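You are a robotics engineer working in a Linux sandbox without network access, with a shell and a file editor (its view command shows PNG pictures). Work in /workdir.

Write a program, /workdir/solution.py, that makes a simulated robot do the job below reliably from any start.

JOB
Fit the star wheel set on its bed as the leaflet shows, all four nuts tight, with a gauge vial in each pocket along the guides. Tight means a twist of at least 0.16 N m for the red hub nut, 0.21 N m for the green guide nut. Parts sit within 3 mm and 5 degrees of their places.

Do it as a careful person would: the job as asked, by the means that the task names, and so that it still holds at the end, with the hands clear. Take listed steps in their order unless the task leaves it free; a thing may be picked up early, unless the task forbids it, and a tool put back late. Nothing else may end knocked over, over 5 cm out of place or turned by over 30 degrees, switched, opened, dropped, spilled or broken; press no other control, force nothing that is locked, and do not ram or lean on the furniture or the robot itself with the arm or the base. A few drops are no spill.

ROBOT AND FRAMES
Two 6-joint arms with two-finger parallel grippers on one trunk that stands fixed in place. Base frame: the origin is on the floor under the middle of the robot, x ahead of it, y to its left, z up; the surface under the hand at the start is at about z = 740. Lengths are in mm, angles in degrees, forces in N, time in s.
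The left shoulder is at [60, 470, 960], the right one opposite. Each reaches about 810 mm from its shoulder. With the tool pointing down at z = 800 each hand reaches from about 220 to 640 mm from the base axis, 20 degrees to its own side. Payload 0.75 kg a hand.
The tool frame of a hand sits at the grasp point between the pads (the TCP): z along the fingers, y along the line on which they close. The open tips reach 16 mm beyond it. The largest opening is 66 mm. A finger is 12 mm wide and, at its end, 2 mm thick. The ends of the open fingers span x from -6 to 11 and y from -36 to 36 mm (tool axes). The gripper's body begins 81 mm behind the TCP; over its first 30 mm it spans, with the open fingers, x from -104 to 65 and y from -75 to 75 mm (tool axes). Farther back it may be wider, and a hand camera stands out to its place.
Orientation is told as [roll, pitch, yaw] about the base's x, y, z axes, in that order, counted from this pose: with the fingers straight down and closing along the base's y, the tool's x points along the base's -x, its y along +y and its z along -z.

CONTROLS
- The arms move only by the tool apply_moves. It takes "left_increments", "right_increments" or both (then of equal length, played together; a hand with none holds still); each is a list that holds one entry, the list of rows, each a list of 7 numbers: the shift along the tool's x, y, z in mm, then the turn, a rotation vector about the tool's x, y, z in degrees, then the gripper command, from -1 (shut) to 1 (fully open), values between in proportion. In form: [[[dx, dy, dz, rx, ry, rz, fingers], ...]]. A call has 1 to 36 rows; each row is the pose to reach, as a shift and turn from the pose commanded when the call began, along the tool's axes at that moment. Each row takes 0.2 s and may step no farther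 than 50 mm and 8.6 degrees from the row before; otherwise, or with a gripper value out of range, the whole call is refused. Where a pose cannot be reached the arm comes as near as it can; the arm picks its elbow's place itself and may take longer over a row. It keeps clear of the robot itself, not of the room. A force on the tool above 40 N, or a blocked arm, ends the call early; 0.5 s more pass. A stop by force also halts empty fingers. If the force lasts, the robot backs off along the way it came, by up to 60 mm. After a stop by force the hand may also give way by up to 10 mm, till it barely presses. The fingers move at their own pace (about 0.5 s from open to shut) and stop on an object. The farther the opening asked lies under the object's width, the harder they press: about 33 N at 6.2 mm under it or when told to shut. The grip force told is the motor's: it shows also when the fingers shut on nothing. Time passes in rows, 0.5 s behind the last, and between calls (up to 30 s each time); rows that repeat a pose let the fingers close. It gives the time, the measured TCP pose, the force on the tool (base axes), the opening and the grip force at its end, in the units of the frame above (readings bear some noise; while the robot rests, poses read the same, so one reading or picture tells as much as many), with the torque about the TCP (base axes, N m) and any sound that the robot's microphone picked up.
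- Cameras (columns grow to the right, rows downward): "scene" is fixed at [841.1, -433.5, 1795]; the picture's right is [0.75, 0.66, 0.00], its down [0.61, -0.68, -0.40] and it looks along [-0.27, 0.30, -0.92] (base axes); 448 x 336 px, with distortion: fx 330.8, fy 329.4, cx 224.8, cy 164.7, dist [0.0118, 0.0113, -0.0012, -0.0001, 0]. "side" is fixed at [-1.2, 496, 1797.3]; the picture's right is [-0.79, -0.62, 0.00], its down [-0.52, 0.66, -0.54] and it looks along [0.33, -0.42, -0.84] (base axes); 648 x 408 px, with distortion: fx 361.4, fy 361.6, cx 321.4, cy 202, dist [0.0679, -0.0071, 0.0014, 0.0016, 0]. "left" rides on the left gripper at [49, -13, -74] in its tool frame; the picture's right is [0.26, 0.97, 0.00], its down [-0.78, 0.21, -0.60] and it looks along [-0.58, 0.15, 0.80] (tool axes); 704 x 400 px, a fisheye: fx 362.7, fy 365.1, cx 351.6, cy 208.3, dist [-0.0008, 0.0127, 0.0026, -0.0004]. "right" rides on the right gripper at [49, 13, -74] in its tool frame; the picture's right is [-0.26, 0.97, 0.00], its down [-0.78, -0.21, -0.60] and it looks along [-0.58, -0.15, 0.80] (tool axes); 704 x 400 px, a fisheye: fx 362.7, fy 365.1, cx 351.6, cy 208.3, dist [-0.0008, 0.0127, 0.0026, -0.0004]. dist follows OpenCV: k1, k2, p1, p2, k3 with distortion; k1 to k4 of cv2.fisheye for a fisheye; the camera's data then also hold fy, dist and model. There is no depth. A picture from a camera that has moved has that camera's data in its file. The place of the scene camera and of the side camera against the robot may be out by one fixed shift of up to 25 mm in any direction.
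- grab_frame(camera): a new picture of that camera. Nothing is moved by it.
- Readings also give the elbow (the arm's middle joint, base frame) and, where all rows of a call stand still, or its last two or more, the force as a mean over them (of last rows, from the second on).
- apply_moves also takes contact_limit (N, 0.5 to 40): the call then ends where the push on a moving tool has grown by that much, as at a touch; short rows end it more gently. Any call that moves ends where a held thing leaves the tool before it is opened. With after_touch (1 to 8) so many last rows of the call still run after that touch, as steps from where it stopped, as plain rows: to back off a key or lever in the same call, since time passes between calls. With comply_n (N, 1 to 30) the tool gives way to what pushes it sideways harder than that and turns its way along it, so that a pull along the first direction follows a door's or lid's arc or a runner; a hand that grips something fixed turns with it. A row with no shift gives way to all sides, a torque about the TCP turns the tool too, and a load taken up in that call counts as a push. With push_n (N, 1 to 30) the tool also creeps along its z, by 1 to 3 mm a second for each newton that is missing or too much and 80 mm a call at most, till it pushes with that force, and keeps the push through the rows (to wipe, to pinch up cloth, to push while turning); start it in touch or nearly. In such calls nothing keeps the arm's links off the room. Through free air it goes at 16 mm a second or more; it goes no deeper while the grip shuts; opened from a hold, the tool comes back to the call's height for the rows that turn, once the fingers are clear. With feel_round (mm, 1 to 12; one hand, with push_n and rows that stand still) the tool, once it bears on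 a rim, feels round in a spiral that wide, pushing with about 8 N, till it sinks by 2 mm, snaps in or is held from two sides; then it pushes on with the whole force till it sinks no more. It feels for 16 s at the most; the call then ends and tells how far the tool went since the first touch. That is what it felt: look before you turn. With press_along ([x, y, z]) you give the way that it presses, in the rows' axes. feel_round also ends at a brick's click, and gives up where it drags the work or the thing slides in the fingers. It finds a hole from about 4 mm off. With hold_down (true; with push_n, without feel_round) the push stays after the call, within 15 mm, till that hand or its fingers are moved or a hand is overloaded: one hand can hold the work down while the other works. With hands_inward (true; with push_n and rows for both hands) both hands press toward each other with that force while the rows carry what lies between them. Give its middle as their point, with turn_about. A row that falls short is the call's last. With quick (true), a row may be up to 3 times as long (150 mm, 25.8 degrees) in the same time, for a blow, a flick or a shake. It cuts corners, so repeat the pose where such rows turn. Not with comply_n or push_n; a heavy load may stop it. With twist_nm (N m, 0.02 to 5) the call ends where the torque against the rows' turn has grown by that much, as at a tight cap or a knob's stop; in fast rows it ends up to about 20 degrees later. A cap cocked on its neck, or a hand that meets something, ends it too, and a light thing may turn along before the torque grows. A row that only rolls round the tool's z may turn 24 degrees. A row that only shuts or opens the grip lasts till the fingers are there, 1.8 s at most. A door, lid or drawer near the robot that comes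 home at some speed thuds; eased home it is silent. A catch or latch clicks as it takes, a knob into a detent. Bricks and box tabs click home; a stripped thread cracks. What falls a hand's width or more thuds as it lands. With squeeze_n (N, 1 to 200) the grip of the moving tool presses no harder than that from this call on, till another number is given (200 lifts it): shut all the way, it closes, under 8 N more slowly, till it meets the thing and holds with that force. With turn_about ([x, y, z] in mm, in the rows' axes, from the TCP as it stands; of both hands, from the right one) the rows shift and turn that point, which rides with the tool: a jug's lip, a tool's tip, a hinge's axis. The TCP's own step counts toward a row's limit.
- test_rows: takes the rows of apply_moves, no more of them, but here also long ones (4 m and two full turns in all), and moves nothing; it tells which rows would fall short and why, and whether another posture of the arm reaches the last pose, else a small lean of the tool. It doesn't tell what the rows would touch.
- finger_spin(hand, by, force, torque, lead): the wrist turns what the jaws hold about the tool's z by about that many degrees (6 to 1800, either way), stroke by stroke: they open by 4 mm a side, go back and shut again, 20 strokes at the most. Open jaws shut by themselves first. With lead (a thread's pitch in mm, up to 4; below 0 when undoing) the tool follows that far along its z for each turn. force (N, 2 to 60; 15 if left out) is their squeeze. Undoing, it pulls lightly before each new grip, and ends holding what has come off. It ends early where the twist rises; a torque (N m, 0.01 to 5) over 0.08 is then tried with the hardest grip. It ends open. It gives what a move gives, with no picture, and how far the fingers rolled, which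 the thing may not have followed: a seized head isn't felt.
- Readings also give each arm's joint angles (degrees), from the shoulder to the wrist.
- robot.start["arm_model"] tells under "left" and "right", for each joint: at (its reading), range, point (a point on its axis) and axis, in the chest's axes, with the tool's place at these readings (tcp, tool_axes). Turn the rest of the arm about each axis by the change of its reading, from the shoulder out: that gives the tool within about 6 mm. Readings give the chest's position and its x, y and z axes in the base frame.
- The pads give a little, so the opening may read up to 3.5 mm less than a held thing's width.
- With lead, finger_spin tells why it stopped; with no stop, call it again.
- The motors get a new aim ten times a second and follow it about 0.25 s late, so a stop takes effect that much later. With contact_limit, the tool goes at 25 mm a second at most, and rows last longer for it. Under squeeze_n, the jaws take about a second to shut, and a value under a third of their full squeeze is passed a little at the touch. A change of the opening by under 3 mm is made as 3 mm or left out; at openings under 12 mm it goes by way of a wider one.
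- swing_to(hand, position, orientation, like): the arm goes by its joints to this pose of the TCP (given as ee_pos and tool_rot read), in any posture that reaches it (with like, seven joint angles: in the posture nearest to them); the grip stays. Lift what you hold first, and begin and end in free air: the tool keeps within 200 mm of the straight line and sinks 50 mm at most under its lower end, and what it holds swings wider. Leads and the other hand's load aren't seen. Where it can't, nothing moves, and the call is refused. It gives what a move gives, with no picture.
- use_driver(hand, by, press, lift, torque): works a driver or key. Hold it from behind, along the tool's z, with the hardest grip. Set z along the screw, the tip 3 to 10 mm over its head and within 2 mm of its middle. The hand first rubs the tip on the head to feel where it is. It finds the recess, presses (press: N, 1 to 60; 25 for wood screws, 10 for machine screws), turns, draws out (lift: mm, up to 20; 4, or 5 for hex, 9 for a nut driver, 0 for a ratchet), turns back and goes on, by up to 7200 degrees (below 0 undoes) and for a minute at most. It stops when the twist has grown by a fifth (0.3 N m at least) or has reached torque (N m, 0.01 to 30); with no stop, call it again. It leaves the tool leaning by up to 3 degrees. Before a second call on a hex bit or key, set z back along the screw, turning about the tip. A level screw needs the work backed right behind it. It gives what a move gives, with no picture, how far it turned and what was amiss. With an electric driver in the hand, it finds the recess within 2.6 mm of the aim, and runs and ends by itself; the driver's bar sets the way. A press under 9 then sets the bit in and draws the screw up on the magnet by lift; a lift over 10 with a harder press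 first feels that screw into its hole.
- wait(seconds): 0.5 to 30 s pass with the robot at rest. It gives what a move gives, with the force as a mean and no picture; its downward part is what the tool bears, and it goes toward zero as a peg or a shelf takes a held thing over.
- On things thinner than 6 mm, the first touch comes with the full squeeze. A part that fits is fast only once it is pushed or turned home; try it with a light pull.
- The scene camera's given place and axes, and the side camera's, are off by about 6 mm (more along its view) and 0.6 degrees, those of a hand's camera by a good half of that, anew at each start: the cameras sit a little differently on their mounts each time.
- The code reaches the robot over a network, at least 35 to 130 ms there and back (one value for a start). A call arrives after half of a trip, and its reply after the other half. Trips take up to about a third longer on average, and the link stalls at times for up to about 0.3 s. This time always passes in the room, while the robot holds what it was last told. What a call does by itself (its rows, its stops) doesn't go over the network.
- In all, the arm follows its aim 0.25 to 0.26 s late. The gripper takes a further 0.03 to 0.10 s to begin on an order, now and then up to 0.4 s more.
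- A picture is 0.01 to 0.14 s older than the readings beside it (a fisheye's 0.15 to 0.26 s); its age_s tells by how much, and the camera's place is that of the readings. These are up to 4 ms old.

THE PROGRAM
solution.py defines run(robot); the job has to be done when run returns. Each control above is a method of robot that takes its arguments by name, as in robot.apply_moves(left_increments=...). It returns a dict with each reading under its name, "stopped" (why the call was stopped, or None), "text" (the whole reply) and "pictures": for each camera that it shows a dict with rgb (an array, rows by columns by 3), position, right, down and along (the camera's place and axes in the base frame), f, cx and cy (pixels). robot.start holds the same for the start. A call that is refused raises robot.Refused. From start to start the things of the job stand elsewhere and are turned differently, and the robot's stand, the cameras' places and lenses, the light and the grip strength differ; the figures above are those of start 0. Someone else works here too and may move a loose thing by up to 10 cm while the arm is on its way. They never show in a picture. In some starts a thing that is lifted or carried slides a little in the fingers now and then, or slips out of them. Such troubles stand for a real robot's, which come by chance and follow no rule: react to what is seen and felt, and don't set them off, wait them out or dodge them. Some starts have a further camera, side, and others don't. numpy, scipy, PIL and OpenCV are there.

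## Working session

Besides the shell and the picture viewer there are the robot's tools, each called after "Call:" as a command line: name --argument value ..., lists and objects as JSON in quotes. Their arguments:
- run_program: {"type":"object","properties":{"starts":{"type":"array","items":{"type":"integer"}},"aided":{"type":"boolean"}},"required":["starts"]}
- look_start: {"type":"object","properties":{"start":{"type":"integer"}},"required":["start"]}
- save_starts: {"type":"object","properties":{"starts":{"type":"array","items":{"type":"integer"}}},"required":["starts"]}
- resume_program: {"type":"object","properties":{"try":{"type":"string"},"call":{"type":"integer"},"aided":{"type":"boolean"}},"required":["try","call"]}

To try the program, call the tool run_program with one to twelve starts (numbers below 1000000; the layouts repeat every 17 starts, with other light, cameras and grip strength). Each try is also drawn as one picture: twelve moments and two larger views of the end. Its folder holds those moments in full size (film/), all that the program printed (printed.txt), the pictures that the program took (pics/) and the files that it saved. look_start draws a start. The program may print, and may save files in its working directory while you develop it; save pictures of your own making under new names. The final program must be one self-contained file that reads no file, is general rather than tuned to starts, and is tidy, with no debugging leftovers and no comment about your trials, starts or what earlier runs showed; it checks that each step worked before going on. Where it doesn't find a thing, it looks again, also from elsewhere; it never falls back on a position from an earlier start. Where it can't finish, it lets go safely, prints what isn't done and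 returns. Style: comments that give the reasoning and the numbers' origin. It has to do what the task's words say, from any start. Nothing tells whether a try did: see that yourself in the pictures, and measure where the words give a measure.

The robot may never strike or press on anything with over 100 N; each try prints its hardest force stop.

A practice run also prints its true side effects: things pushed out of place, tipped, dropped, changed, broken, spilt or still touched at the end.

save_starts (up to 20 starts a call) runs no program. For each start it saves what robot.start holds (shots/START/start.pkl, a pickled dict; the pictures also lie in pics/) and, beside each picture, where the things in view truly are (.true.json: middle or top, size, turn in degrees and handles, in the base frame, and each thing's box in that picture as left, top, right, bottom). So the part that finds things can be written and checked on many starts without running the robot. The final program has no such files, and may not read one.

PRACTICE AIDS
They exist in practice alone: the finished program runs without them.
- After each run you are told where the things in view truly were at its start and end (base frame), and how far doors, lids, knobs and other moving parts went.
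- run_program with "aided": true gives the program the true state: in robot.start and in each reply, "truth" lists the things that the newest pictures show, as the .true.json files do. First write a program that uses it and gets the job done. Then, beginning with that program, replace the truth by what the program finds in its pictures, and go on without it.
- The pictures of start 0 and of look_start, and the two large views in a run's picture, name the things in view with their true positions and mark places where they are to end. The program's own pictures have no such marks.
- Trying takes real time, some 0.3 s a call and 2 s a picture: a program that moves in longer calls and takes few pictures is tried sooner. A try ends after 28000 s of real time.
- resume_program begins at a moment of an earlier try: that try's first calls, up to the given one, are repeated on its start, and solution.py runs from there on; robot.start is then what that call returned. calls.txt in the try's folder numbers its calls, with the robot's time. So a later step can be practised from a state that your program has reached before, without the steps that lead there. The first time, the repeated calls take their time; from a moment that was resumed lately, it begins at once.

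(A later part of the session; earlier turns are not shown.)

```bash
cd /workdir; cat /tmp/rg.py; cat dev/ck.py; cat /tmp/tw3.py; cat dev/y7.py; grep -n "def strain" -A12 src/*.py; sed -n 1,248p src/60_arm.py
```

```text
exec(open('/workdir/dev/ck.py').read())
import time
for s in sys.argv[1:]:
  for k in (8,9,10,11):
    try: W,H=load(f'runs/044_start{s}/ck_on{k}_*')
    except Exception as e: continue
    seat=seats()[k]; nut=[t for t in W.things if t.seat and t.seat.name==seat.name][0]
    nut.local=nut.local@pose((0,0,-7.3))
    T=Tightening(H,nut,seat); H.travel=lambda *a:None; H.clear_for=lambda a:None; T.arm.set_grip=lambda o:setattr(T.arm,'opening',o)
    def price(far, reads):
            return (0.1 * strain(reads).sum() - 0.3 * min(reads[0, 4], 28) - 0.15 * min(far, 8) - 1.2 * min(far, 1)
                    if reads[:, 4].min() > 8 and far <= 9 else np.inf)
    T.take_stance(2*T.radius+5,price,(0,)); arm=T.arm
    def rng():
        st=arm.reading_for(T.tool(T.stance[0])); e=[T.swivel(st,by)[-1] for by in (-35,35)]
        return T.stance,'bend %.0f'%st[4],[(round(azimuth_of(arm.tool_at(x))-T.azimuth),round(x[3])) for x in e]
    out=[rng()]; s0=T.stance
    if s0[1]==36:
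        T.stance=(s0[0],28); out.append(rng())
    if k==8:
        try: T.take_stance(2*T.radius+5,price,range(0,120,17)); out.append(T.stance)
        except Trouble as e: out.append(e)
    print(s,k,*out)
import os,sys,glob
_src=open('/workdir/solution.py').read(); os.chdir('/tmp'); exec(compile(_src,'solution.py','exec'))
class _R: start={}; Refused=Exception
def load(ck):
    exec(open(glob.glob('/workdir/'+ck)[0]).read(),globals()); W,x=restore(_R()); return W,Handling(W)
import glob,re,sys,numpy as np
w=lambda a,p=360:(a+p/2)%p-p/2
R={}
for f in sorted(sum([glob.glob(f'runs/{r}_start*/out.txt') for r in sys.argv[1:]],[])):
    L=open(f).read().split('\n'); k=0; cur=None; idx=-1
    for l in L:
        m=re.match(r'TIGHT n\d+ (\w+) nut (\w+) stance \((\S+), (\S+)\).*\((\S+), (\S+)\)$',l)
        if m:
            k+=1
            if float(m[5])>(800 if m[1]=='green' else 812): y0=float(m[6]); k=1
            if k%2==0: y1=float(m[6]); cur=[]; far=m[3]; az=None; col=m[1]+m[2]
        m=re.match(r'\s+(EMB|shut|end) \[(\S+) (\S+) (\S+)\] a(\S+) ph(\S+) y(\S+) w(\S+)',l)
        if m and cur is not None:
            if m[1]=='shut': s=m
            if m[1]=='end': cur.append(f'a{s[5]}>{m[5]} ph{s[6]}>{m[6]} w{m[8]}'); az=w(float(m[7])-float(m[6])-float(m[5]),60); y2=float(m[7])
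        if 'TIGHTENED' in l and cur:
            idx+=1; R.setdefault(idx,[]).append(f'{f[5:8]}/{f[14:17]} far{far} y0 {w(y0-az,60):.0f} rub {w(y1-y0):.0f} end {w(y2-y0):.0f} | '+' | '.join(cur)); cur=None
for k in R: print(k); print('\n'.join(R[k]))

@guarded
def run(robot):
    if 'CK' in globals():
        W,_=restore(robot); J=Job.__new__(Job); J.world=W; J.handling=Handling(W); J.survey=Survey(J.handling); J.get_bearings=lambda:True
        for t in W.things+W.missing: t.share=0.0
        S=seats(); done={t.seat.name:t for t in W.things if t.seat}
        for s in S:
            if s.name in done: done[s.name].seat=s
        J.left=S[globals().get('FROM',len(done)):globals().get('TO',16)]
    else: J=Job(Proxy(robot)); J.left=J.left[:globals().get('TO',16)]
    G['W']=J.world; J.run(); flush()
src/75_room.py:7:def strain(read, leeway=0.0):
src/75_room.py-8-    """What speaks against these joint readings: about 1 is awkward, infinite is out of reach.
src/75_room.py-9-
src/75_room.py-10-    With leeway the shoulder may fall short by that angle, which costs 2 mm of reach a degree.
src/75_room.py-11-    """
src/75_room.py-12-    waist, shoulder, elbow, forearm, bend, roll = np.moveaxis(read, -1, 0)
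src/75_room.py-13-    out = UPPER_ARM[0] * np.cos(np.radians(shoulder)) + UPPER_ARM[2] * np.sin(np.radians(shoulder)) + FOREARM * np.sin(np.radians(shoulder + elbow))
src/75_room.py-14-    # The arm is straight at an elbow of 11 degrees and the wrist at a bend of 0: neither steers
src/75_room.py-15-    # well there.  Nearer than 230 mm to the waist's axis the hand comes close to the arm's foot,
src/75_room.py-16-    # and with the waist turned by 77 degrees the arm meets the trunk.
src/75_room.py-17-    possible = ((shoulder < FARTHEST[1] + leeway) & (elbow > 15) & (np.abs(bend) > 4) & (bend > -98) & (bend < 118)
src/75_room.py-18-                & (np.abs(forearm) < 160) & (np.abs(roll) < 160) & (out > 230) & (np.abs(waist) < 72))
src/75_room.py-19-    cost = (np.clip((shoulder - 62) / 6, 0, None) ** 2 + np.clip((30 - elbow) / 12, 0, None) ** 2


# ---------------------------------------------------------------------------------------------
# Moving an arm.  Goals are joint readings, so that each joint's friction can be allowed for.
# ---------------------------------------------------------------------------------------------

OPEN = 66.0


class Trouble(Exception):
    """A step has not come off."""


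@contextmanager
def reported():
    """A trouble ends the block and is printed."""
    try:
        yield
    except Trouble as trouble:
        print(trouble)


def lags(read):
    """Command less reading at which each joint comes to rest after turning down, and after turning up.

    Measured on the arms: a part for bare friction, and one for each 100 mm of the weight's lever.
    """
    points, axes, tool = links(read)
    levers = (np.cross((points[3] + tool[:3, 3]) / 2 - points, -Z) * axes).sum(1) / 100
    return (np.array([[-0.16, -0.23, -0.5, -0.15, -0.25, -0.2], [0.16, 0.43, 0.17, 0.15, 0.3, 0.2]])
            - levers * np.array([[0, 0.48, 0.11, 1.1, 0.4, 0], [0, 0.13, 0, 1.1, 0.3, 0]]))


def spaced(corners, most):
    """The readings from the first corner on through the others, in steps of at most these angles."""
    path = []
    for first, last in zip(corners, corners[1:]):
        path += list(np.linspace(first, last, 2 + int(np.abs((last - first) / most).max()))[1:])
    return path


class Arm:
    SHORT = np.array([0.06, 0.25, 0.28, 0.1, 0.17, 0.15])  # this far short of its lag, no joint stirs
    SLACK = np.array([0.01, 0.06, 0.04, 0.1, 0.05, 0.1])  # smaller turns aren't tried
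    # What the offsets don't explain; it changes over about 20 degrees of joint travel.
    WANDER = np.array([0.6, 0.6, 0.6, 0.2, 0.2, 0.2])

    def __init__(self, robot, belief, side):
        self.robot, self.side = robot, side
        self.sign = 1 if side == "left" else -1
        self.signs = np.array([-1, 1, 1, -1, 1, -1]) if side == "left" else np.ones(6)
        self.shoulder = pose((60, 470 * self.sign, 960))
        self.base = Frame(belief, None, self.shoulder, (4, 4, 2, 0.4, 0.4, 0.2))
        self.joints = Joints(belief, self.base, (1.1, 0.5, 0.6, 3.2, 2, 3.5))
        self.tool = Frame(belief, self.joints, pose(), self.WANDER)
        self.take(robot.start)
        mount = inverse(self.shoulder @ links(self.read)[2]) @ View(robot.start["pictures"][side]).told
        self.camera = Frame(belief, self.tool, mount, (3.5, 3.5, 5, 0.35, 0.35, 0.35))
        self.command, self.grip = self.read, OPEN
        self.in_step = False  # whether self.command is what the robot counts rows from
        self.held = None

    @property
    def read(self):
        return self.joints.read

    def take(self, reply):
        """Notes a reply's readings."""
        reading = {key[len(self.side) + 1:]: value for key, value in reply.items() if key.startswith(self.side + "_")}
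        self.opening, self.force, self.torque = reading["width"], np.array(reading["wrist_force"]), np.array(reading["torque"])
        # The angles are told to a tenth of a degree, a millimetre at the hand; the pose is finer.
        angles = np.delete(reading["joint angles"], 2) * self.signs
        tool = links(angles)[2]
        told = inverse(self.shoulder) @ pose(reading["ee_pos"], Rotation.from_euler("xyz", reading["tool_rot"], degrees=True).as_matrix() @ TOOL_DOWN)
        angles = angles + np.linalg.lstsq(np.vstack([rates(angles, tool[:3, 3]), np.eye(6)]), np.r_[gap(told, tool), np.zeros(6)], rcond=None)[0]
        kept = math.exp(-np.abs(angles - self.read).max() / 20)
        self.tool.local = nudge(kept * gap(self.tool.local, pose()))
        self.tool.doubt(self.WANDER * math.sqrt(1 - kept ** 2), kept)
        self.joints.read = angles

    def tool_at(self, read):
        return self.joints.pose(read) @ self.tool.local

    def azimuth_to(self, point):
        return bearing(point - self.shoulder[:3, 3])

    def reading_for(self, tools, roll=0.0):
        """The joint readings at which the tool truly has these poses; not numbers where it can't."""
        angles = angles_for(inverse(self.base.pose()) @ tools @ inverse(self.tool.local), roll)
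        widest = np.abs(tools[..., 1, :3] @ HAND_CORNERS.T + tools[..., 1, 3:]).max(-1, keepdims=True)
        return np.where(widest < WALLS - 15, angles - self.joints.offsets, np.nan)

    def solve(self, goal, seed, point=(0, 0, 0), sideways=0.2, upward=1.0, lean=1.0, swivel=1.0, shoulder=20.0):
        """The readings near seed that bring the tool nearest to a pose.

        The numbers tell which misses count alike: a point of the tool lying sideways or upward of
        its goal, the tool's lean, its other turns, and the shoulder's turn from the seed.
        """
        weights = np.kron(np.eye(2), about(2, -azimuth_of(goal))) / np.array([[sideways, sideways, upward, swivel, lean, swivel]]).T
        stay = 1 / np.array([20, shoulder, 20, 20, 20, 20])
        base = self.base.pose()
        goal, read = goal @ pose(point), seed.copy()
        for _ in range(12):
            now = self.tool_at(read) @ pose(point)
            slopes = np.kron(np.eye(2), base[:3, :3]) @ rates(read + self.joints.offsets, moved(inverse(base), now[:3, 3]))
            limits = np.clip(LOWEST - read, -10, -1e-6), np.clip(FARTHEST - read, 0, 10)
            step = lsq_linear(np.vstack([weights @ slopes, np.diag(stay)]),
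                              np.r_[weights @ gap(goal, now), (seed - read) * stay], limits, method="bvls").x
            read = read + step
            if np.abs(step).max() < 0.01:
                break
        return read

    def path(self, *goals, step=12.0, start=None):
        """Readings along straight lines through these poses, or as near to them as the arm gets."""
        path = [self.read if start is None else start]
        for first, last in zip((self.tool_at(path[0]), *goals), goals):
            way = gap(last, first)
            count = 1 + int(max(length(way[:3]) / step, length(way[3:]) / 5))
            for k in range(count):
                path.append(self.solve(between(first, last, (k + 1) / count), path[-1]))
        # Stretched out, a short step takes long turns, and the joints would not keep pace.
        return spaced(path, (3, 2, 4, 10, 6, 10))

    def commands(self, path, fine=False):
        """The commands that take the joints along a path of readings."""
        at, command, commands = self.read, self.command, []
        for goal in path:
            down, up = lags(goal)
            moving, rising = np.abs(goal - at) > self.SLACK, goal > at
            verge = np.where(rising, up - self.SHORT, down + self.SHORT)
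            lag = np.where(rising, up, down)
            if fine:  # not to overshoot; but a joint that has stuck at some lag needs that again
                stuck = np.clip(self.command - self.read, down - 0.5, up + 0.5)
                lag = np.where(rising, np.maximum(verge, stuck), np.minimum(verge, stuck))
            # A shoulder or elbow that turns back would start late, and the hand would dip.
            late = moving & (np.sign(goal - at) * (at + verge - command) > 0.4)
            if late[1:3].any() and np.abs(goal - at)[1:3].max() > 0.5:
                commands.append(np.where(late, at + verge, command))
            command = np.where(moving, goal + lag, command)
            at = np.where(moving, goal, at)
            commands.append(command)
        return list(np.clip(commands, LOWEST + 0.05, HIGHEST - 0.05))

    def _call(self, control, **arguments):
        self.in_step = False
        try:
            reply = control(**arguments)
        except self.robot.Refused as refusal:
            raise Trouble(f"the {self.side} arm cannot go there: {refusal}") from refusal
        self.take(reply)
        self.in_step = not reply["stopped"] and "out of reach" not in reply["text"]
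        if reply["stopped"]:
            raise Trouble(f"the {self.side} arm was stopped: {reply['stopped']}")

    def _swing(self, command):
        tool = self.shoulder @ links(command)[2]
        rot = Rotation.from_matrix(tool[:3, :3] @ TOOL_DOWN).as_euler("xyz", degrees=True)
        self.command = command
        self._call(self.robot.swing_to, hand=self.side, position=tool[:3, 3].tolist(), orientation=rot.tolist(),
                   like=np.insert(command * self.signs, 2, 0).tolist())

    def swing(self, goal):
        """Goes to these readings by the joints."""
        self._swing(self.commands([goal])[-1])

    def carry(self, goal):
        """Goes to these readings by the joints, in short rows: a swing may not flip a laden wrist."""
        for _ in range(4):
            corners = [self.read, goal]
            if goal[4] * self.read[4] < 0:
                # Through the straight wrist, the robot keeps to the path only if the bend alone changes.
                middle = (self.read + goal) / 2
                corners[1:1] = [np.r_[middle[:4], side * 12 * np.sign(goal[4]), middle[5]] for side in (-1, 1)]
            self.follow(spaced(corners, (2.5, 3, 4, 12, 8.2, 12)))
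            if np.abs(self.read - goal).max() < 25 and length(gap(links(goal)[2], links(self.read)[2])[:3]) < 15:
                return
            self.in_step = False
        raise Trouble(f"the {self.side} arm keeps taking another posture")

    def at_ease(self):
        """The command at which no joint is near to stirring."""
        return np.clip(self.read + lags(self.read).mean(0), LOWEST + 0.05, HIGHEST - 0.05)

    def resume(self):
        """After a stop the robot counts rows from a pose of its own; this gives it a known one."""
        if not self.in_step:
            self._swing(self.at_ease())

    def play(self, commands, **limits):
        """Runs through joint commands, one row each unless that would be too long a step."""
        queue = list(commands)
        while queue:
            back, rows, row = inverse(links(self.command)[2]), [], np.zeros(6)
            while queue and len(rows) < 36:
                command = queue[0]
                # A row may step 50 mm and 8.6 degrees.
                for count in range(1, 100):
                    partway = self.command + (command - self.command) / count
                    step = gap(back @ links(partway)[2], pose()) - row
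                    if length(step[:3]) < 40 and length(step[3:]) < 8.4 and np.abs(partway - self.command).max() < 18:
                        break
                if count == 1:
                    queue.pop(0)
                self.command, row = partway, row + step
                rows.append([*row.tolist(), float(np.clip(2 * self.grip / OPEN - 1, -1, 1))])
            self._call(self.robot.apply_moves, **{self.side + "_increments": [rows]}, **limits)
            if queue:
                self.resume()

    def follow(self, path, fine=False):
        self.resume()
        self.play(self.commands(path, fine))

    def glide(self, *goals, step=12.0, fine=False):
        """Goes along straight lines through these poses."""
        path = self.path(*goals, step=step)
        self.follow(path, fine)
        # A push is aimed up to 18 mm beyond what it meets.
        if length((self.tool_at(path[-1]) - self.tool.pose())[:3, 3]) > 30:
            raise Trouble(f"the {self.side} arm has fallen short")

    def trim(self, goal, point, within=0.4, tries=5):
        """Brings a point of the tool over its goal, sparing the shoulder, which moves in jerks."""
        for _ in range(tries):
            miss = moved(goal, point) - moved(self.tool.pose(), point)
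            if length(miss[:2]) < within and abs(miss[2]) < 1.5:
                return
            self.follow([self.solve(goal, self.read, point, sideways=0.1, lean=0.7, swivel=0.3, shoulder=0.15)], fine=True)

    def set_grip(self, opening, **limits):
        self.resume()
        self.grip = opening
        self.play([self.command] * 2, **limits)

    def holds(self):
        """Whether the shut fingers still have their part between them."""
        return self.opening > self.held.kind.width / 2

    def rest(self, seconds=0.5):
        self.take(self.robot.wait(seconds=seconds))

    def look(self):
        """A picture, taken once the arm has settled, since it is older than the readings."""
        self.rest()
        view = View(self.robot.grab_frame(camera=self.side)["pictures"][self.side])
        view.blind = finger_mask(view, inverse(self.camera.local), self.opening)
        return view
```

```bash
cd /workdir; for r in 047 048 049; do echo == $r; grep -n "EMB\|press\|wrench\|TIGHT\|shut\|end \[" runs/${r}_start103/out.txt | cut -c1-130 | head -44; done; grep -n "squeeze_n" src/*.py
```

```text
== 047
1:TIGHT n563 green nut left stance (-9, 59) [-33.3 67.7 38.9 -2.0 16.1 3.9] (803.0, -31.0)
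20:TIGHT n650 green nut left stance (-3, 60) [-33.4 70.2 36.0 -1.6 15.6 3.4] (797.0, 173.0)
23:TIGHT n654 green nut left stance (-2, 60) [-33.3 70.2 35.9 -2.3 15.5 4.2] (797.0, 173.0)
25:  EMB [-2.5 0.6 0.6] a0 ph27 y173 w39.6 f-11 q70.1,-2,15
26:     press [-0.9 7.8 1.4] a1 ph27 y173 w42.2 f-7 q70.5,-2,15 F [-6.8 -18.1 2.6] lag 7.5
29:TIGHT n666 green nut left stance (-8, 59) [-33.3 68.4 38.9 -2.2 15.4 4.0] (797.0, 176.0)
38:TIGHT n703 green nut left stance (-3, 60) [-33.3 70.2 36.0 -2.6 15.6 4.4] (796.0, -22.0)
41:TIGHT n707 green nut left stance (-4, 59) [-33.3 70.0 35.9 -2.2 16.8 4.0] (796.0, -22.0)
43:  EMB [-3.9 0.3 0.1] a-0 ph12 y-22 w39.6 f-10 q70.2,-2,17
46:TIGHT n718 green nut left stance (-8, 59) [-33.3 68.5 38.8 -2.1 15.4 3.9] (796.0, -23.0)
53:TIGHT n745 green nut left stance (-3, 60) [-33.3 70.2 35.8 -2.4 15.6 4.2] (796.0, -25.0)
56:TIGHT n749 green nut left stance (-4, 59) [-33.3 69.9 36.0 -2.6 16.7 4.5] (796.0, -25.0)
58:  EMB [-4.8 0.2 0.1] a0 ph9 y-25 w39.6 f-10 q69.8,-2,17
59:     press [-3.3 7.5 -1.1] a1 ph9 y-25 w42.0 f-3 q70.5,-2,17 F [-3.1 -18.0 2.3] lag 7.5
62:TIGHT n761 green nut left stance (-8, 59) [-33.3 68.5 38.8 -2.2 15.4 4.0] (796.0, -29.0)
69:TIGHT n788 green nut left stance (-3, 60) [-33.3 70.3 35.8 -2.6 15.7 4.4] (796.0, -30.0)
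72:TIGHT n792 green nut left stance (-4, 59) [-33.3 70.1 35.7 -2.3 16.8 4.2] (796.0, -30.0)
74:  EMB [-2.3 -0.8 3.0] a-0 ph4 y-30 w39.6 f4 q70.4,-2,17
75:     press [-1.5 7.6 1.9] a1 ph3 y-30 w41.8 f7 q70.8,-2,17 F [7.4 -17.0 3.2] lag 7.5
76:     wrench True [-16.0 -0.4 11.5] a0 ph-1 y-35 w39.6 f3 q67.2,-2,27
78:  EMB [-4.2 -0.6 0.5] a-0 ph-1 y-35 w39.6 f-11 q70.0,-3,17
79:     press [-2.7 8.5 -0.3] a1 ph-1 y-35 w42.0 f-2 q70.4,-3,16 F [-1.9 -16.8 2.8] lag 7.4
80:     wrench True [-17.3 -0.8 8.5] a-0 ph-2 y-36 w39.6 f-1 q67.0,-2,26
82:  EMB [-4.1 0.6 1.0] a0 ph-2 y-36 w39.6 f-5 q70.0,-2,17
83:     press [-2.5 8.3 1.1] a1 ph-2 y-36 w41.8 f-3 q70.5,-4,17 F [-2.6 -18.1 0.7] lag 7.4
84:     wrench True [-16.4 -0.3 11.1] a-0 ph-3 y-38 w39.6 f0 q67.1,-2,26
86:  EMB [-3.7 0.0 1.0] a-0 ph-4 y-38 w39.6 f-11 q70.2,-2,17
87:     press [-2.5 8.7 0.0] a1 ph-4 y-38 w41.8 f-7 q70.6,-3,17 F [-7.0 -16.4 3.3] lag 7.4
88:     wrench True [-16.9 -0.3 7.9] a-0 ph-4 y-39 w39.6 f-3 q67.2,-3,26
90:  EMB [-3.8 0.5 0.4] a-0 ph-5 y-39 w39.6 f-8 q70.1,-3,17
91:     press [-2.7 8.9 0.2] a1 ph-5 y-39 w41.3 f-9 q70.6,-3,17 F [-9.1 -15.1 3.4] lag 7.4
92:     wrench True [-16.7 0.4 9.6] a0 ph-5 y-39 w39.6 f-2 q67.2,-2,27
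94:  EMB [-4.0 -0.7 0.6] a0 ph-5 y-39 w39.6 f-11 q70.1,-2,17
95:     press [-1.6 9.1 2.7] a1 ph-6 y-39 w42.2 f-3 q70.5,-3,16 F [-2.9 -19.0 2.9] lag 7.3
96:     wrench True [-16.7 -0.2 8.8] a-0 ph-5 y-39 w39.6 f3 q67.3,-2,26
98:  EMB [-4.3 0.6 0.4] a0 ph-5 y-39 w39.6 f-8 q69.9,-2,17
99:     press [-2.6 8.8 0.7] a0 ph-5 y-39 w41.8 f-3 q70.5,-3,17 F [-2.9 -16.6 2.6] lag 7.4
100:     wrench True [-17.5 -1.2 6.7] a0 ph-6 y-40 w39.6 f-1 q67.3,-2,26
102:  EMB [-3.9 0.3 0.4] a-0 ph-6 y-40 w39.6 f-10 q70.1,-3,17
103:     press [-2.8 8.7 -0.3] a1 ph-6 y-40 w41.3 f-5 q70.6,-3,17 F [-5.0 -15.5 2.2] lag 7.4
104:     wrench True [-16.9 0.0 8.6] a0 ph-6 y-40 w39.6 f6 q67.3,-2,26
106:  EMB [-4.6 0.7 -0.3] a0 ph-6 y-40 w39.6 f-10 q70.1,-3,17
107:     press [-2.6 9.4 0.9] a1 ph-6 y-40 w42.0 f-8 q70.5,-2,17 F [-7.2 -19.0 2.1] lag 7.4
108:     wrench True [-16.5 0.2 9.0] a0 ph-6 y-40 w39.6 f4 q67.4,-2,27
== 048
1:TIGHT n563 green nut left stance (-9, 59) [-33.3 67.7 38.9 -2.0 16.1 3.9] (803.0, -31.0)
20:TIGHT n650 green nut left stance (-3, 60) [-33.3 70.2 36.1 -2.1 15.4 3.9] (796.0, -19.0)
22:  EMB [-2.0 0.5 0.2] a2 ph14 y-19 w34.6 f-3 q70.4,7,15
23:     shut [-1.8 -0.3 0.7] a2 ph13 y-19 w25.2 f-8 q70.4,7,15
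24:     end [-1.8 -1.0 0.5] a-6 ph13 y-27 w25.2 f-9 q70.4,-35,14
27:  EMB [-3.3 1.6 -1.3] a3 ph5 y-27 w34.3 f-10 q70.2,10,15
28:     shut [-2.9 -0.0 -1.0] a2 ph5 y-27 w24.7 f-8 q70.3,9,15
29:     end [-3.2 -0.2 -1.3] a-5 ph5 y-34 w24.5 f-4 q70.2,-26,15
32:  EMB [-2.2 0.0 -0.2] a-0 ph1 y-34 w34.6 f-8 q70.4,-2,15
33:     press [-1.2 5.5 0.1] a0 ph0 y-34 w36.2 f1 q70.7,-4,15 F [0.9 -14.3 0.7] lag 6.1
34:     wrench False [-17.3 0.5 6.2] a0 ph-3 y-37 w34.6 f3 q69.3,-2,32
36:  EMB [-3.1 -0.6 -0.5] a-0 ph-2 y-37 w34.6 f-7 q70.1,-3,14
37:     press [-2.3 6.1 -2.1] a0 ph-3 y-37 w36.5 f-6 q70.5,-3,15 F [-5.4 -14.4 3.4] lag 6.1
38:     wrench False [-16.1 -0.3 7.5] a0 ph-5 y-39 w34.6 f-1 q69.1,-2,31
40:  EMB [-4.0 -0.5 -1.3] a-0 ph-5 y-39 w34.6 f-9 q69.8,-2,14
41:     press [-3.1 6.8 -2.8] a1 ph-5 y-39 w36.7 f-7 q70.4,-2,15 F [-7.0 -15.9 2.9] lag 6.1
42:     wrench False [-16.6 0.4 8.1] a-0 ph-6 y-40 w34.6 f-5 q69.0,-2,31
44:  EMB [-3.6 0.8 -3.6] a0 ph-6 y-40 w34.6 f-1 q70.4,-1,15
45:     press [-3.0 6.3 -5.1] a0 ph-6 y-40 w36.2 f7 q70.6,-3,14 F [7.3 -13.7 4.7] lag 6.1
46:     wrench False [-15.1 -0.6 12.0] a-0 ph-7 y-41 w34.6 f-1 q69.5,-2,32
48:  EMB [-2.8 0.2 -1.6] a0 ph-7 y-41 w34.6 f-4 q70.4,-1,15
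49:     press [-2.8 7.0 -2.9] a1 ph-7 y-41 w36.7 f-3 q70.7,-1,16 F [-2.6 -16.1 1.9] lag 6.1
50:     wrench False [-13.6 -1.8 15.7] a-0 ph-8 y-42 w34.6 f0 q69.5,-2,32
52:  EMB [-3.2 -0.3 -2.5] a0 ph-8 y-42 w34.6 f-2 q70.4,-2,15
53:     press [-2.4 6.9 -2.3] a1 ph-8 y-42 w36.7 f7 q70.7,-2,15 F [6.9 -16.8 0.6] lag 6.1
54:     wrench False [-16.2 -1.4 7.8] a-0 ph-7 y-42 w34.6 f-4 q69.5,-2,32
56:  EMB [-2.3 -0.3 0.7] a-0 ph-7 y-42 w34.6 f-7 q70.1,-3,14
57:     press [-2.4 6.8 -2.0] a0 ph-8 y-42 w36.7 f-4 q70.5,-3,14 F [-3.7 -16.4 2.7] lag 6.1
58:     wrench False [-15.1 -0.1 8.4] a0 ph-10 y-44 w34.6 f-4 q69.3,-2,30
60:  EMB [-3.2 0.4 -0.7] a0 ph-10 y-44 w34.6 f-8 q70.1,-2,15
61:     press [-2.4 6.6 -1.7] a0 ph-10 y-44 w36.2 f-7 q70.4,-4,15 F [-6.4 -14.0 1.8] lag 6.0
62:     wrench False [-15.8 -0.4 9.3] a0 ph-11 y-45 w34.6 f-2 q68.9,-2,30
64:  EMB [-3.0 -0.7 -1.3] a-0 ph-11 y-45 w34.6 f-10 q70.4,-3,15
65:     press [-2.2 6.6 -1.5] a0 ph-11 y-45 w36.5 f-1 q70.7,-3,15 F [-1.4 -14.9 2.1] lag 6.1
66:     wrench False [-16.2 0.1 6.5] a0 ph-12 y-46 w34.6 f10 q69.2,-2,31
68:  EMB [-3.9 -1.0 -3.8] a-0 ph-12 y-46 w34.6 f0 q70.3,-3,15
69:     press [-3.5 7.0 -4.6] a1 ph-12 y-46 w36.7 f2 q70.6,-2,15 F [1.8 -16.6 1.6] lag 6.1
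70:     wrench False [-16.5 -0.3 8.0] a-0 ph-13 y-47 w34.6 f-4 q69.6,-2,32
72:  EMB [-2.6 0.3 -1.3] a0 ph-13 y-47 w34.6 f-12 q70.5,-2,16
73:     press [-1.9 6.5 -1.3] a0 ph-13 y-47 w36.5 f-3 q70.7,-3,15 F [-3.1 -15.3 3.0] lag 6.1
74:     wrench False [-16.2 -0.7 6.0] a-0 ph-14 y-48 w34.6 f-1 q69.4,-2,31
76:  EMB [-2.4 -0.5 -1.5] a-0 ph-14 y-48 w34.6 f-5 q70.5,-2,15
77:     press [-1.5 6.5 -0.6] a1 ph-14 y-48 w36.5 f-0 q70.8,-2,15 F [-0.1 -16.4 1.3] lag 6.1
78:     wrench False [-14.0 0.7 11.3] a-0 ph-14 y-49 w34.6 f-5 q69.6,-2,31
== 049
1:TIGHT n563 green nut left stance (-9, 59) [-33.3 67.7 38.9 -2.0 16.1 3.9] (803.0, -31.0)
23:TIGHT n665 green nut left stance (-3, 60) [-33.3 70.2 36.0 -2.5 15.4 4.4] (796.0, -22.0)
25:  EMB [-3.4 0.8 -0.3] a2 ph10 y-22 w34.8 f-11 q70.1,7,15
26:     shut [-2.7 -0.2 0.3] a2 ph11 y-22 w25.0 f-14 q70.2,7,15
28:     end [-2.8 -0.8 -0.1] a-4 ph11 y-28 w25.0 f-10 q70.2,-27,14
32:  EMB [-3.7 0.7 0.4] a2 ph5 y-28 w34.8 f-11 q70.0,6,15
33:     shut [-3.2 -0.0 -0.0] a2 ph5 y-28 w24.7 f-13 q70.1,7,15
35:     end [-3.3 -0.3 -0.3] a-5 ph5 y-35 w24.7 f-7 q70.1,-33,14
39:  EMB [-4.5 0.3 -5.8] a0 ph-1 y-35 w34.8 f-4 q70.5,-2,15
40:     wrench False [-18.0 -2.4 -8.9] a-0 ph-14 y-49 w34.8 f-8 q71.0,-2,31
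43:  EMB [-2.6 0.2 -0.9] a-0 ph-15 y-49 w34.8 f-5 q70.4,-3,15
44:     wrench False [-18.4 0.9 -9.3] a0 ph-19 y-53 w34.8 f-7 q70.9,-2,31
47:  EMB [-4.4 -0.4 -5.5] a-0 ph-19 y-53 w34.8 f-1 q70.4,-2,14
48:     wrench False [-18.0 0.0 -8.9] a0 ph-25 y-59 w34.8 f3 q70.7,-2,30
51:  EMB [-3.1 0.9 -1.0] a0 ph-25 y-59 w34.8 f-6 q70.2,-3,14
52:     press [-17.4 63.0 -12.0] a4 ph28 y-62 w32.9 f-5 q70.7,-1,30 F [-6.1 13.2 1.9] lag -4.7
53:     wrench False [-17.4 63.0 -12.0] a4 ph28 y-62 w32.9 f-5 q70.7,-1,30
56:  EMB [-2.6 -0.6 -0.4] a-0 ph-27 y-62 w34.8 f-5 q70.2,-3,14
57:     wrench False [-18.4 0.0 -9.1] a0 ph-30 y-64 w34.8 f-11 q70.7,-2,30
60:  EMB [-3.5 0.9 -0.6] a2 ph29 y-64 w34.6 f-10 q70.2,6,15
61:     shut [-3.3 0.5 -0.9] a2 ph28 y-64 w23.3 f-17 q70.2,7,15
63:     end [-3.2 0.5 -0.9] a2 ph28 y-64 w23.3 f-19 q70.3,7,15
67:  EMB [-2.8 -0.5 -1.1] a-0 ph-29 y-64 w34.3 f0 q70.3,-3,15
68:     wrench False [-18.9 -2.3 -10.1] a-0 ph30 y-65 w34.3 f-10 q70.8,-2,31
71:  TIGHTENED t1158 green nut short of stop -34
95:TIGHT n787 green nut left stance (12, 42) [-31.3 47.2 70.4 -2.1 22.2 3.9] (803.0, -89.0)
110:TIGHT n854 green nut left stance (8, 38) [-31.3 48.5 67.1 -2.0 28.3 3.7] (796.0, -98.0)
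112:  EMB [9.5 -0.2 0.4] a-7 ph1 y-98 w34.6 f-6 q48.6,-14,28
113:     shut [10.9 0.2 0.6] a-7 ph1 y-98 w25.4 f-4 q48.8,-15,28
115:     end [11.4 0.3 2.0] a-22 ph13 y-102 w27.4 f3 q48.9,-62,27
119:  EMB [10.3 -0.7 -1.3] a-0 ph-10 y-102 w34.3 f-3 q48.8,-3,27
120:     wrench True [-18.5 0.7 -4.1] a0 ph-10 y-102 w35.5 f-6 q49.1,-2,45
123:  EMB [10.0 -0.9 -1.3] a0 ph-10 y-102 w35.5 f-8 q48.9,-2,28
124:     wrench True [-18.0 -1.1 -3.7] a-0 ph-10 y-102 w35.3 f-5 q49.1,-2,45
127:  EMB [7.4 -2.0 1.4] a24 ph26 y-102 w35.3 f-5 q48.5,62,27
128:     shut [8.9 -0.3 1.4] a24 ph26 y-102 w29.0 f-6 q48.8,62,27
130:     end [9.0 -0.4 1.4] a24 ph26 y-102 w29.0 f-8 q48.8,61,27
134:  EMB [8.3 0.0 -0.1] a23 ph27 y-102 w34.1 f-5 q48.7,61,27
135:     shut [8.6 -0.3 0.5] a23 ph27 y-102 w28.8 f-3 q48.8,61,27
137:     end [9.0 -0.1 -3.1] a-3 ph-8 y-103 w26.6 f-4 q49.1,-6,29
141:  EMB [7.4 0.3 0.9] a23 ph27 y-103 w34.6 f-4 q48.4,61,26
142:     shut [7.4 -0.4 0.8] a23 ph26 y-103 w28.8 f-9 q48.6,62,27
144:     end [8.0 0.0 -2.2] a-3 ph-8 y-103 w26.4 f-3 q49.0,-6,29
148:  EMB [7.1 0.6 -0.0] a25 ph25 y-103 w34.6 f-5 q48.6,62,27
src/90_handling.py:141:        arm.set_grip(0, squeeze_n=200)
src/94_tightening.py:167:            arm.set_grip(0, squeeze_n=200 if ahead < 4 else 320 / self.radius)
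```

```bash
cd /workdir; cat dev/n2.py; sed -n 148,330p runs/049_start103/out.txt | grep -v "L0\|look\| n[0-9]* rel\|> rel\|EMB\|sound\|L1" | cut -c1-110
```

```text
FROM=8;TO=12
_sg=Arm.set_grip
def _set_grip(s,o,**k):
    if o==0 and G.get('N'): k['squeeze_n']=G['N']
    _sg(s,o,**k)
    if o==0 and G.get('N'): s.rest(1.0); say('     grip',s.robot.last[s.side+'_gripper_force'],s.opening)
Arm.set_grip=_set_grip
def _tighten(self):
    def price(far, reads):
        return (0.1 * strain(reads).sum() - 0.3 * min(reads[0, 4], 28) - 0.15 * min(far, 8) - 1.2 * min(far, 1)
                if reads[:, 4].min() > 8 and far <= 9 else np.inf)
    self.take_stance(2 * self.radius + 5, price, (0,)); self.look(self.lookout())
    mid=self.stance[1]>52
    for N in [200]*9 if mid else (4,4,6,8,11,14,18,23,200,200,200,200):
        straight = self.arm.reading_for(self.tool(self.stance[0]))
        least, most = (self.turn_of(self.arm.tool_at(self.swivel(straight, by)[-1])) for by in (-32, 32))
        flat = (yaw_of(self.nut.pose()) - 30 - self.azimuth - least - (7 if mid else 14)) % 60 + least + (7 if mid else 14)
        G['N']=N
        if flat < most + 28: self.twist(self.swivel(straight, min(max(flat - 5, least + 16), most))[-1], flat)
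        else: self.wrench()
        G['N']=None
        self.look(self.lookout()); say('LADDER',self.nut.kind.name,N,'flat %.0f'%flat,'off',wrap(tr(self.world,self.nut)[1]-G['y0']))
Tightening.tighten=_tighten
     shut [7.3 -0.5 0.7] a25 ph24 y-103 w28.8 f-4 q48.7,62,27
     grip 15.7 28.8
     end [8.8 0.1 -1.5] a-1 ph-12 y-105 w27.1 f-1 q49.0,-4,29
LADDER green nut 18 flat 51 off -16.0
     shut [8.2 -0.3 1.1] a24 ph23 y-105 w28.3 f-7 q48.6,62,27
     grip 20.6 28.3
     end [8.2 -0.4 0.9] a24 ph23 y-105 w28.3 f-8 q48.7,62,27
LADDER green nut 23 flat 45 off -16.0
     shut [7.6 -0.4 0.6] a24 ph23 y-105 w28.3 f-5 q48.6,63,27
     grip 33.1 28.3
     end [8.5 0.3 -1.7] a-1 ph-19 y-113 w28.1 f-4 q48.9,-5,29
LADDER green nut 200 flat 45 off -24.0
     shut [8.0 -0.4 1.3] a24 ph15 y-113 w27.4 f-8 q48.6,61,27
     grip 32.6 27.4
     end [8.1 -0.4 1.2] a24 ph15 y-113 w27.4 f-3 q48.6,62,27
LADDER green nut 200 flat 40 off -24.0
     shut [8.0 -0.3 1.0] a22 ph17 y-113 w27.6 f-7 q48.6,60,27
     grip 33.1 27.6
     end [9.0 0.2 -1.7] a-3 ph-22 y-117 w28.1 f4 q48.8,-8,28
LADDER green nut 200 flat 39 off -28.0
     shut [6.5 -0.2 -0.8] a25 ph11 y-117 w26.4 f-7 q48.8,62,28
     grip 33.4 26.4
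     end [7.3 0.1 -3.3] a0 ph-28 y-120 w28.3 f-3 q49.1,-4,30
LADDER green nut 200 flat 34 off -31.0
  TIGHTENED t1626 green nut short of stop -31
checkpoint s10 978
TAKE n982 t1632 green nut cost 3.1 p0.7 l T0 g58 (376,361) L58 a125 h0 c1.1 q[50, 91, 29, 92] -> l T0 g58 (618
  hold err [0.3 0.2 -1.2] [-0.2 3.6 -1.3] w 24.7 truth ([372.0, 361.0, 858.0], [845.0, 871.0], 165.0, 1)
THREAD n1001 t1654 the right green nut entry 8.5 l T4 g54 (618,-59) L58 a-0 h0 c2.4 q[68, 37, -3, 18]
  LET GO
  INSPECT [-0.2 -0.2 0.2 0.1 -0.0]
  SEATED t1692 the right green nut ([614.0, -58.0, 816.0], [803.0, 829.0], 17.0, 0)
checkpoint on10 1029
TIGHT n1032 green nut right stance (12, 36) [36.9 57.2 47.6 -0.7 39.0 1.6] (803.0, 17.0)
TIGHT n1099 green nut right stance (8, 40) [36.9 54.3 56.4 -0.5 29.3 1.4] (796.0, 7.0)
     shut [7.4 0.1 -0.5] a24 ph7 y7 w26.6 f0 q54.5,62,27
     grip 6.2 26.6
     end [7.4 0.3 -2.6] a-2 ph-29 y6 w29.3 f-7 q54.7,-4,29
LADDER green nut 4 flat 29 off -11.0
     shut [6.4 -0.1 -1.1] a24 ph6 y6 w26.6 f2 q54.6,60,28
     grip 3.4 26.6
     end [7.0 0.5 -3.2] a-2 ph-28 y6 w29.3 f-6 q54.8,-5,30
LADDER green nut 4 flat 29 off -11.0
     shut [8.3 0.0 1.1] a24 ph6 y6 w26.4 f-5 q54.7,54,28
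     grip 4.1 26.4
     end [8.6 0.2 -0.8] a-2 ph29 y4 w29.0 f-6 q54.9,-4,30
LADDER green nut 6 flat 28 off -13.0
     shut [8.8 -0.1 1.1] a21 ph7 y4 w26.4 f-6 q54.6,42,28
     grip 8.0 26.4
     end [9.8 0.1 -0.6] a-5 ph29 y0 w29.0 f2 q54.9,-10,30
LADDER green nut 8 flat 25 off -17.0
     shut [7.4 0.1 -0.9] a16 ph7 y0 w26.6 f-7 q54.7,29,29
     grip 8.2 26.6
     end [8.4 0.2 -1.9] a-9 ph-29 y-1 w28.8 f1 q54.9,-16,30
LADDER green nut 11 flat 21 off -18.0
     shut [6.4 -0.0 -2.6] a16 ph7 y-1 w26.2 f-5 q54.6,29,29
     grip 12.2 26.2
     end [8.3 0.2 -2.9] a-9 ph29 y-4 w28.8 f-0 q54.9,-18,29
LADDER green nut 14 flat 21 off -21.0
     shut [9.7 -0.1 1.9] a14 ph6 y-4 w25.9 f-7 q54.6,23,29
     grip 15.9 25.9
     end [12.1 0.7 2.2] a-11 ph24 y-11 w28.3 f10 q54.9,-22,29
LADDER green nut 18 flat 19 off -28.0
     shut [9.7 0.1 0.7] a6 ph7 y-11 w25.9 f-8 q54.6,9,29
     grip 19.5 25.9
     end [13.2 0.3 2.5] a-19 ph29 y-14 w28.3 f14 q55.0,-44,27
LADDER green nut 23 flat 10 off -31.0
     shut [8.9 -0.0 0.1] a4 ph6 y-14 w25.4 f-14 q54.4,5,29
     grip 33.3 25.4
     end [12.3 0.6 2.4] a-20 ph23 y-21 w27.8 f15 q54.8,-51,27
LADDER green nut 200 flat 9 off -38.0
     shut [9.4 0.4 0.7] a-1 ph3 y-21 w25.2 f-11 q54.5,-2,29
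     grip 32.6 25.2
     end [12.4 0.7 3.8] a-22 ph24 y-22 w27.8 f12 q54.8,-66,27
LADDER green nut 200 flat 4 off -39.0
     shut [9.5 0.4 -0.1] a-2 ph4 y-22 w25.2 f-10 q54.6,-5,29
     grip 32.8 25.2
     end [12.2 0.7 3.7] a-23 ph23 y-23 w27.6 f11 q54.9,-64,27
LADDER green nut 200 flat 2 off -40.0
     shut [9.5 0.2 1.1] a-4 ph5 y-23 w25.2 f-9 q54.4,-8,29
     grip 32.5 25.4
     end [12.1 0.5 4.7] a-22 ph22 y-24 w27.6 f10 q54.6,-66,27
LADDER green nut 200 flat 0 off -41.0
  TIGHTENED t2138 green nut short of stop -41
checkpoint s11 1233
TAKE n1237 t2145 red nut cost 0.6 p0.3 l T0 g38 (470,20) L38 a-16 h0 c0.3 q[47, 84, -46, 19] -> l T0 g38 (618,
  hold err [1.5 0.1 -0.7] [0.1 -0.2 0.3] w 36.5 truth ([465.0, 18.0, 860.0], [847.0, 873.0], 56.0, 0)
THREAD n1251 t2162 the red nut entry 8.0 l T0 g38 (618,30) L38 a2 h0 c0.0 q[60, 41, 1, 43]
```

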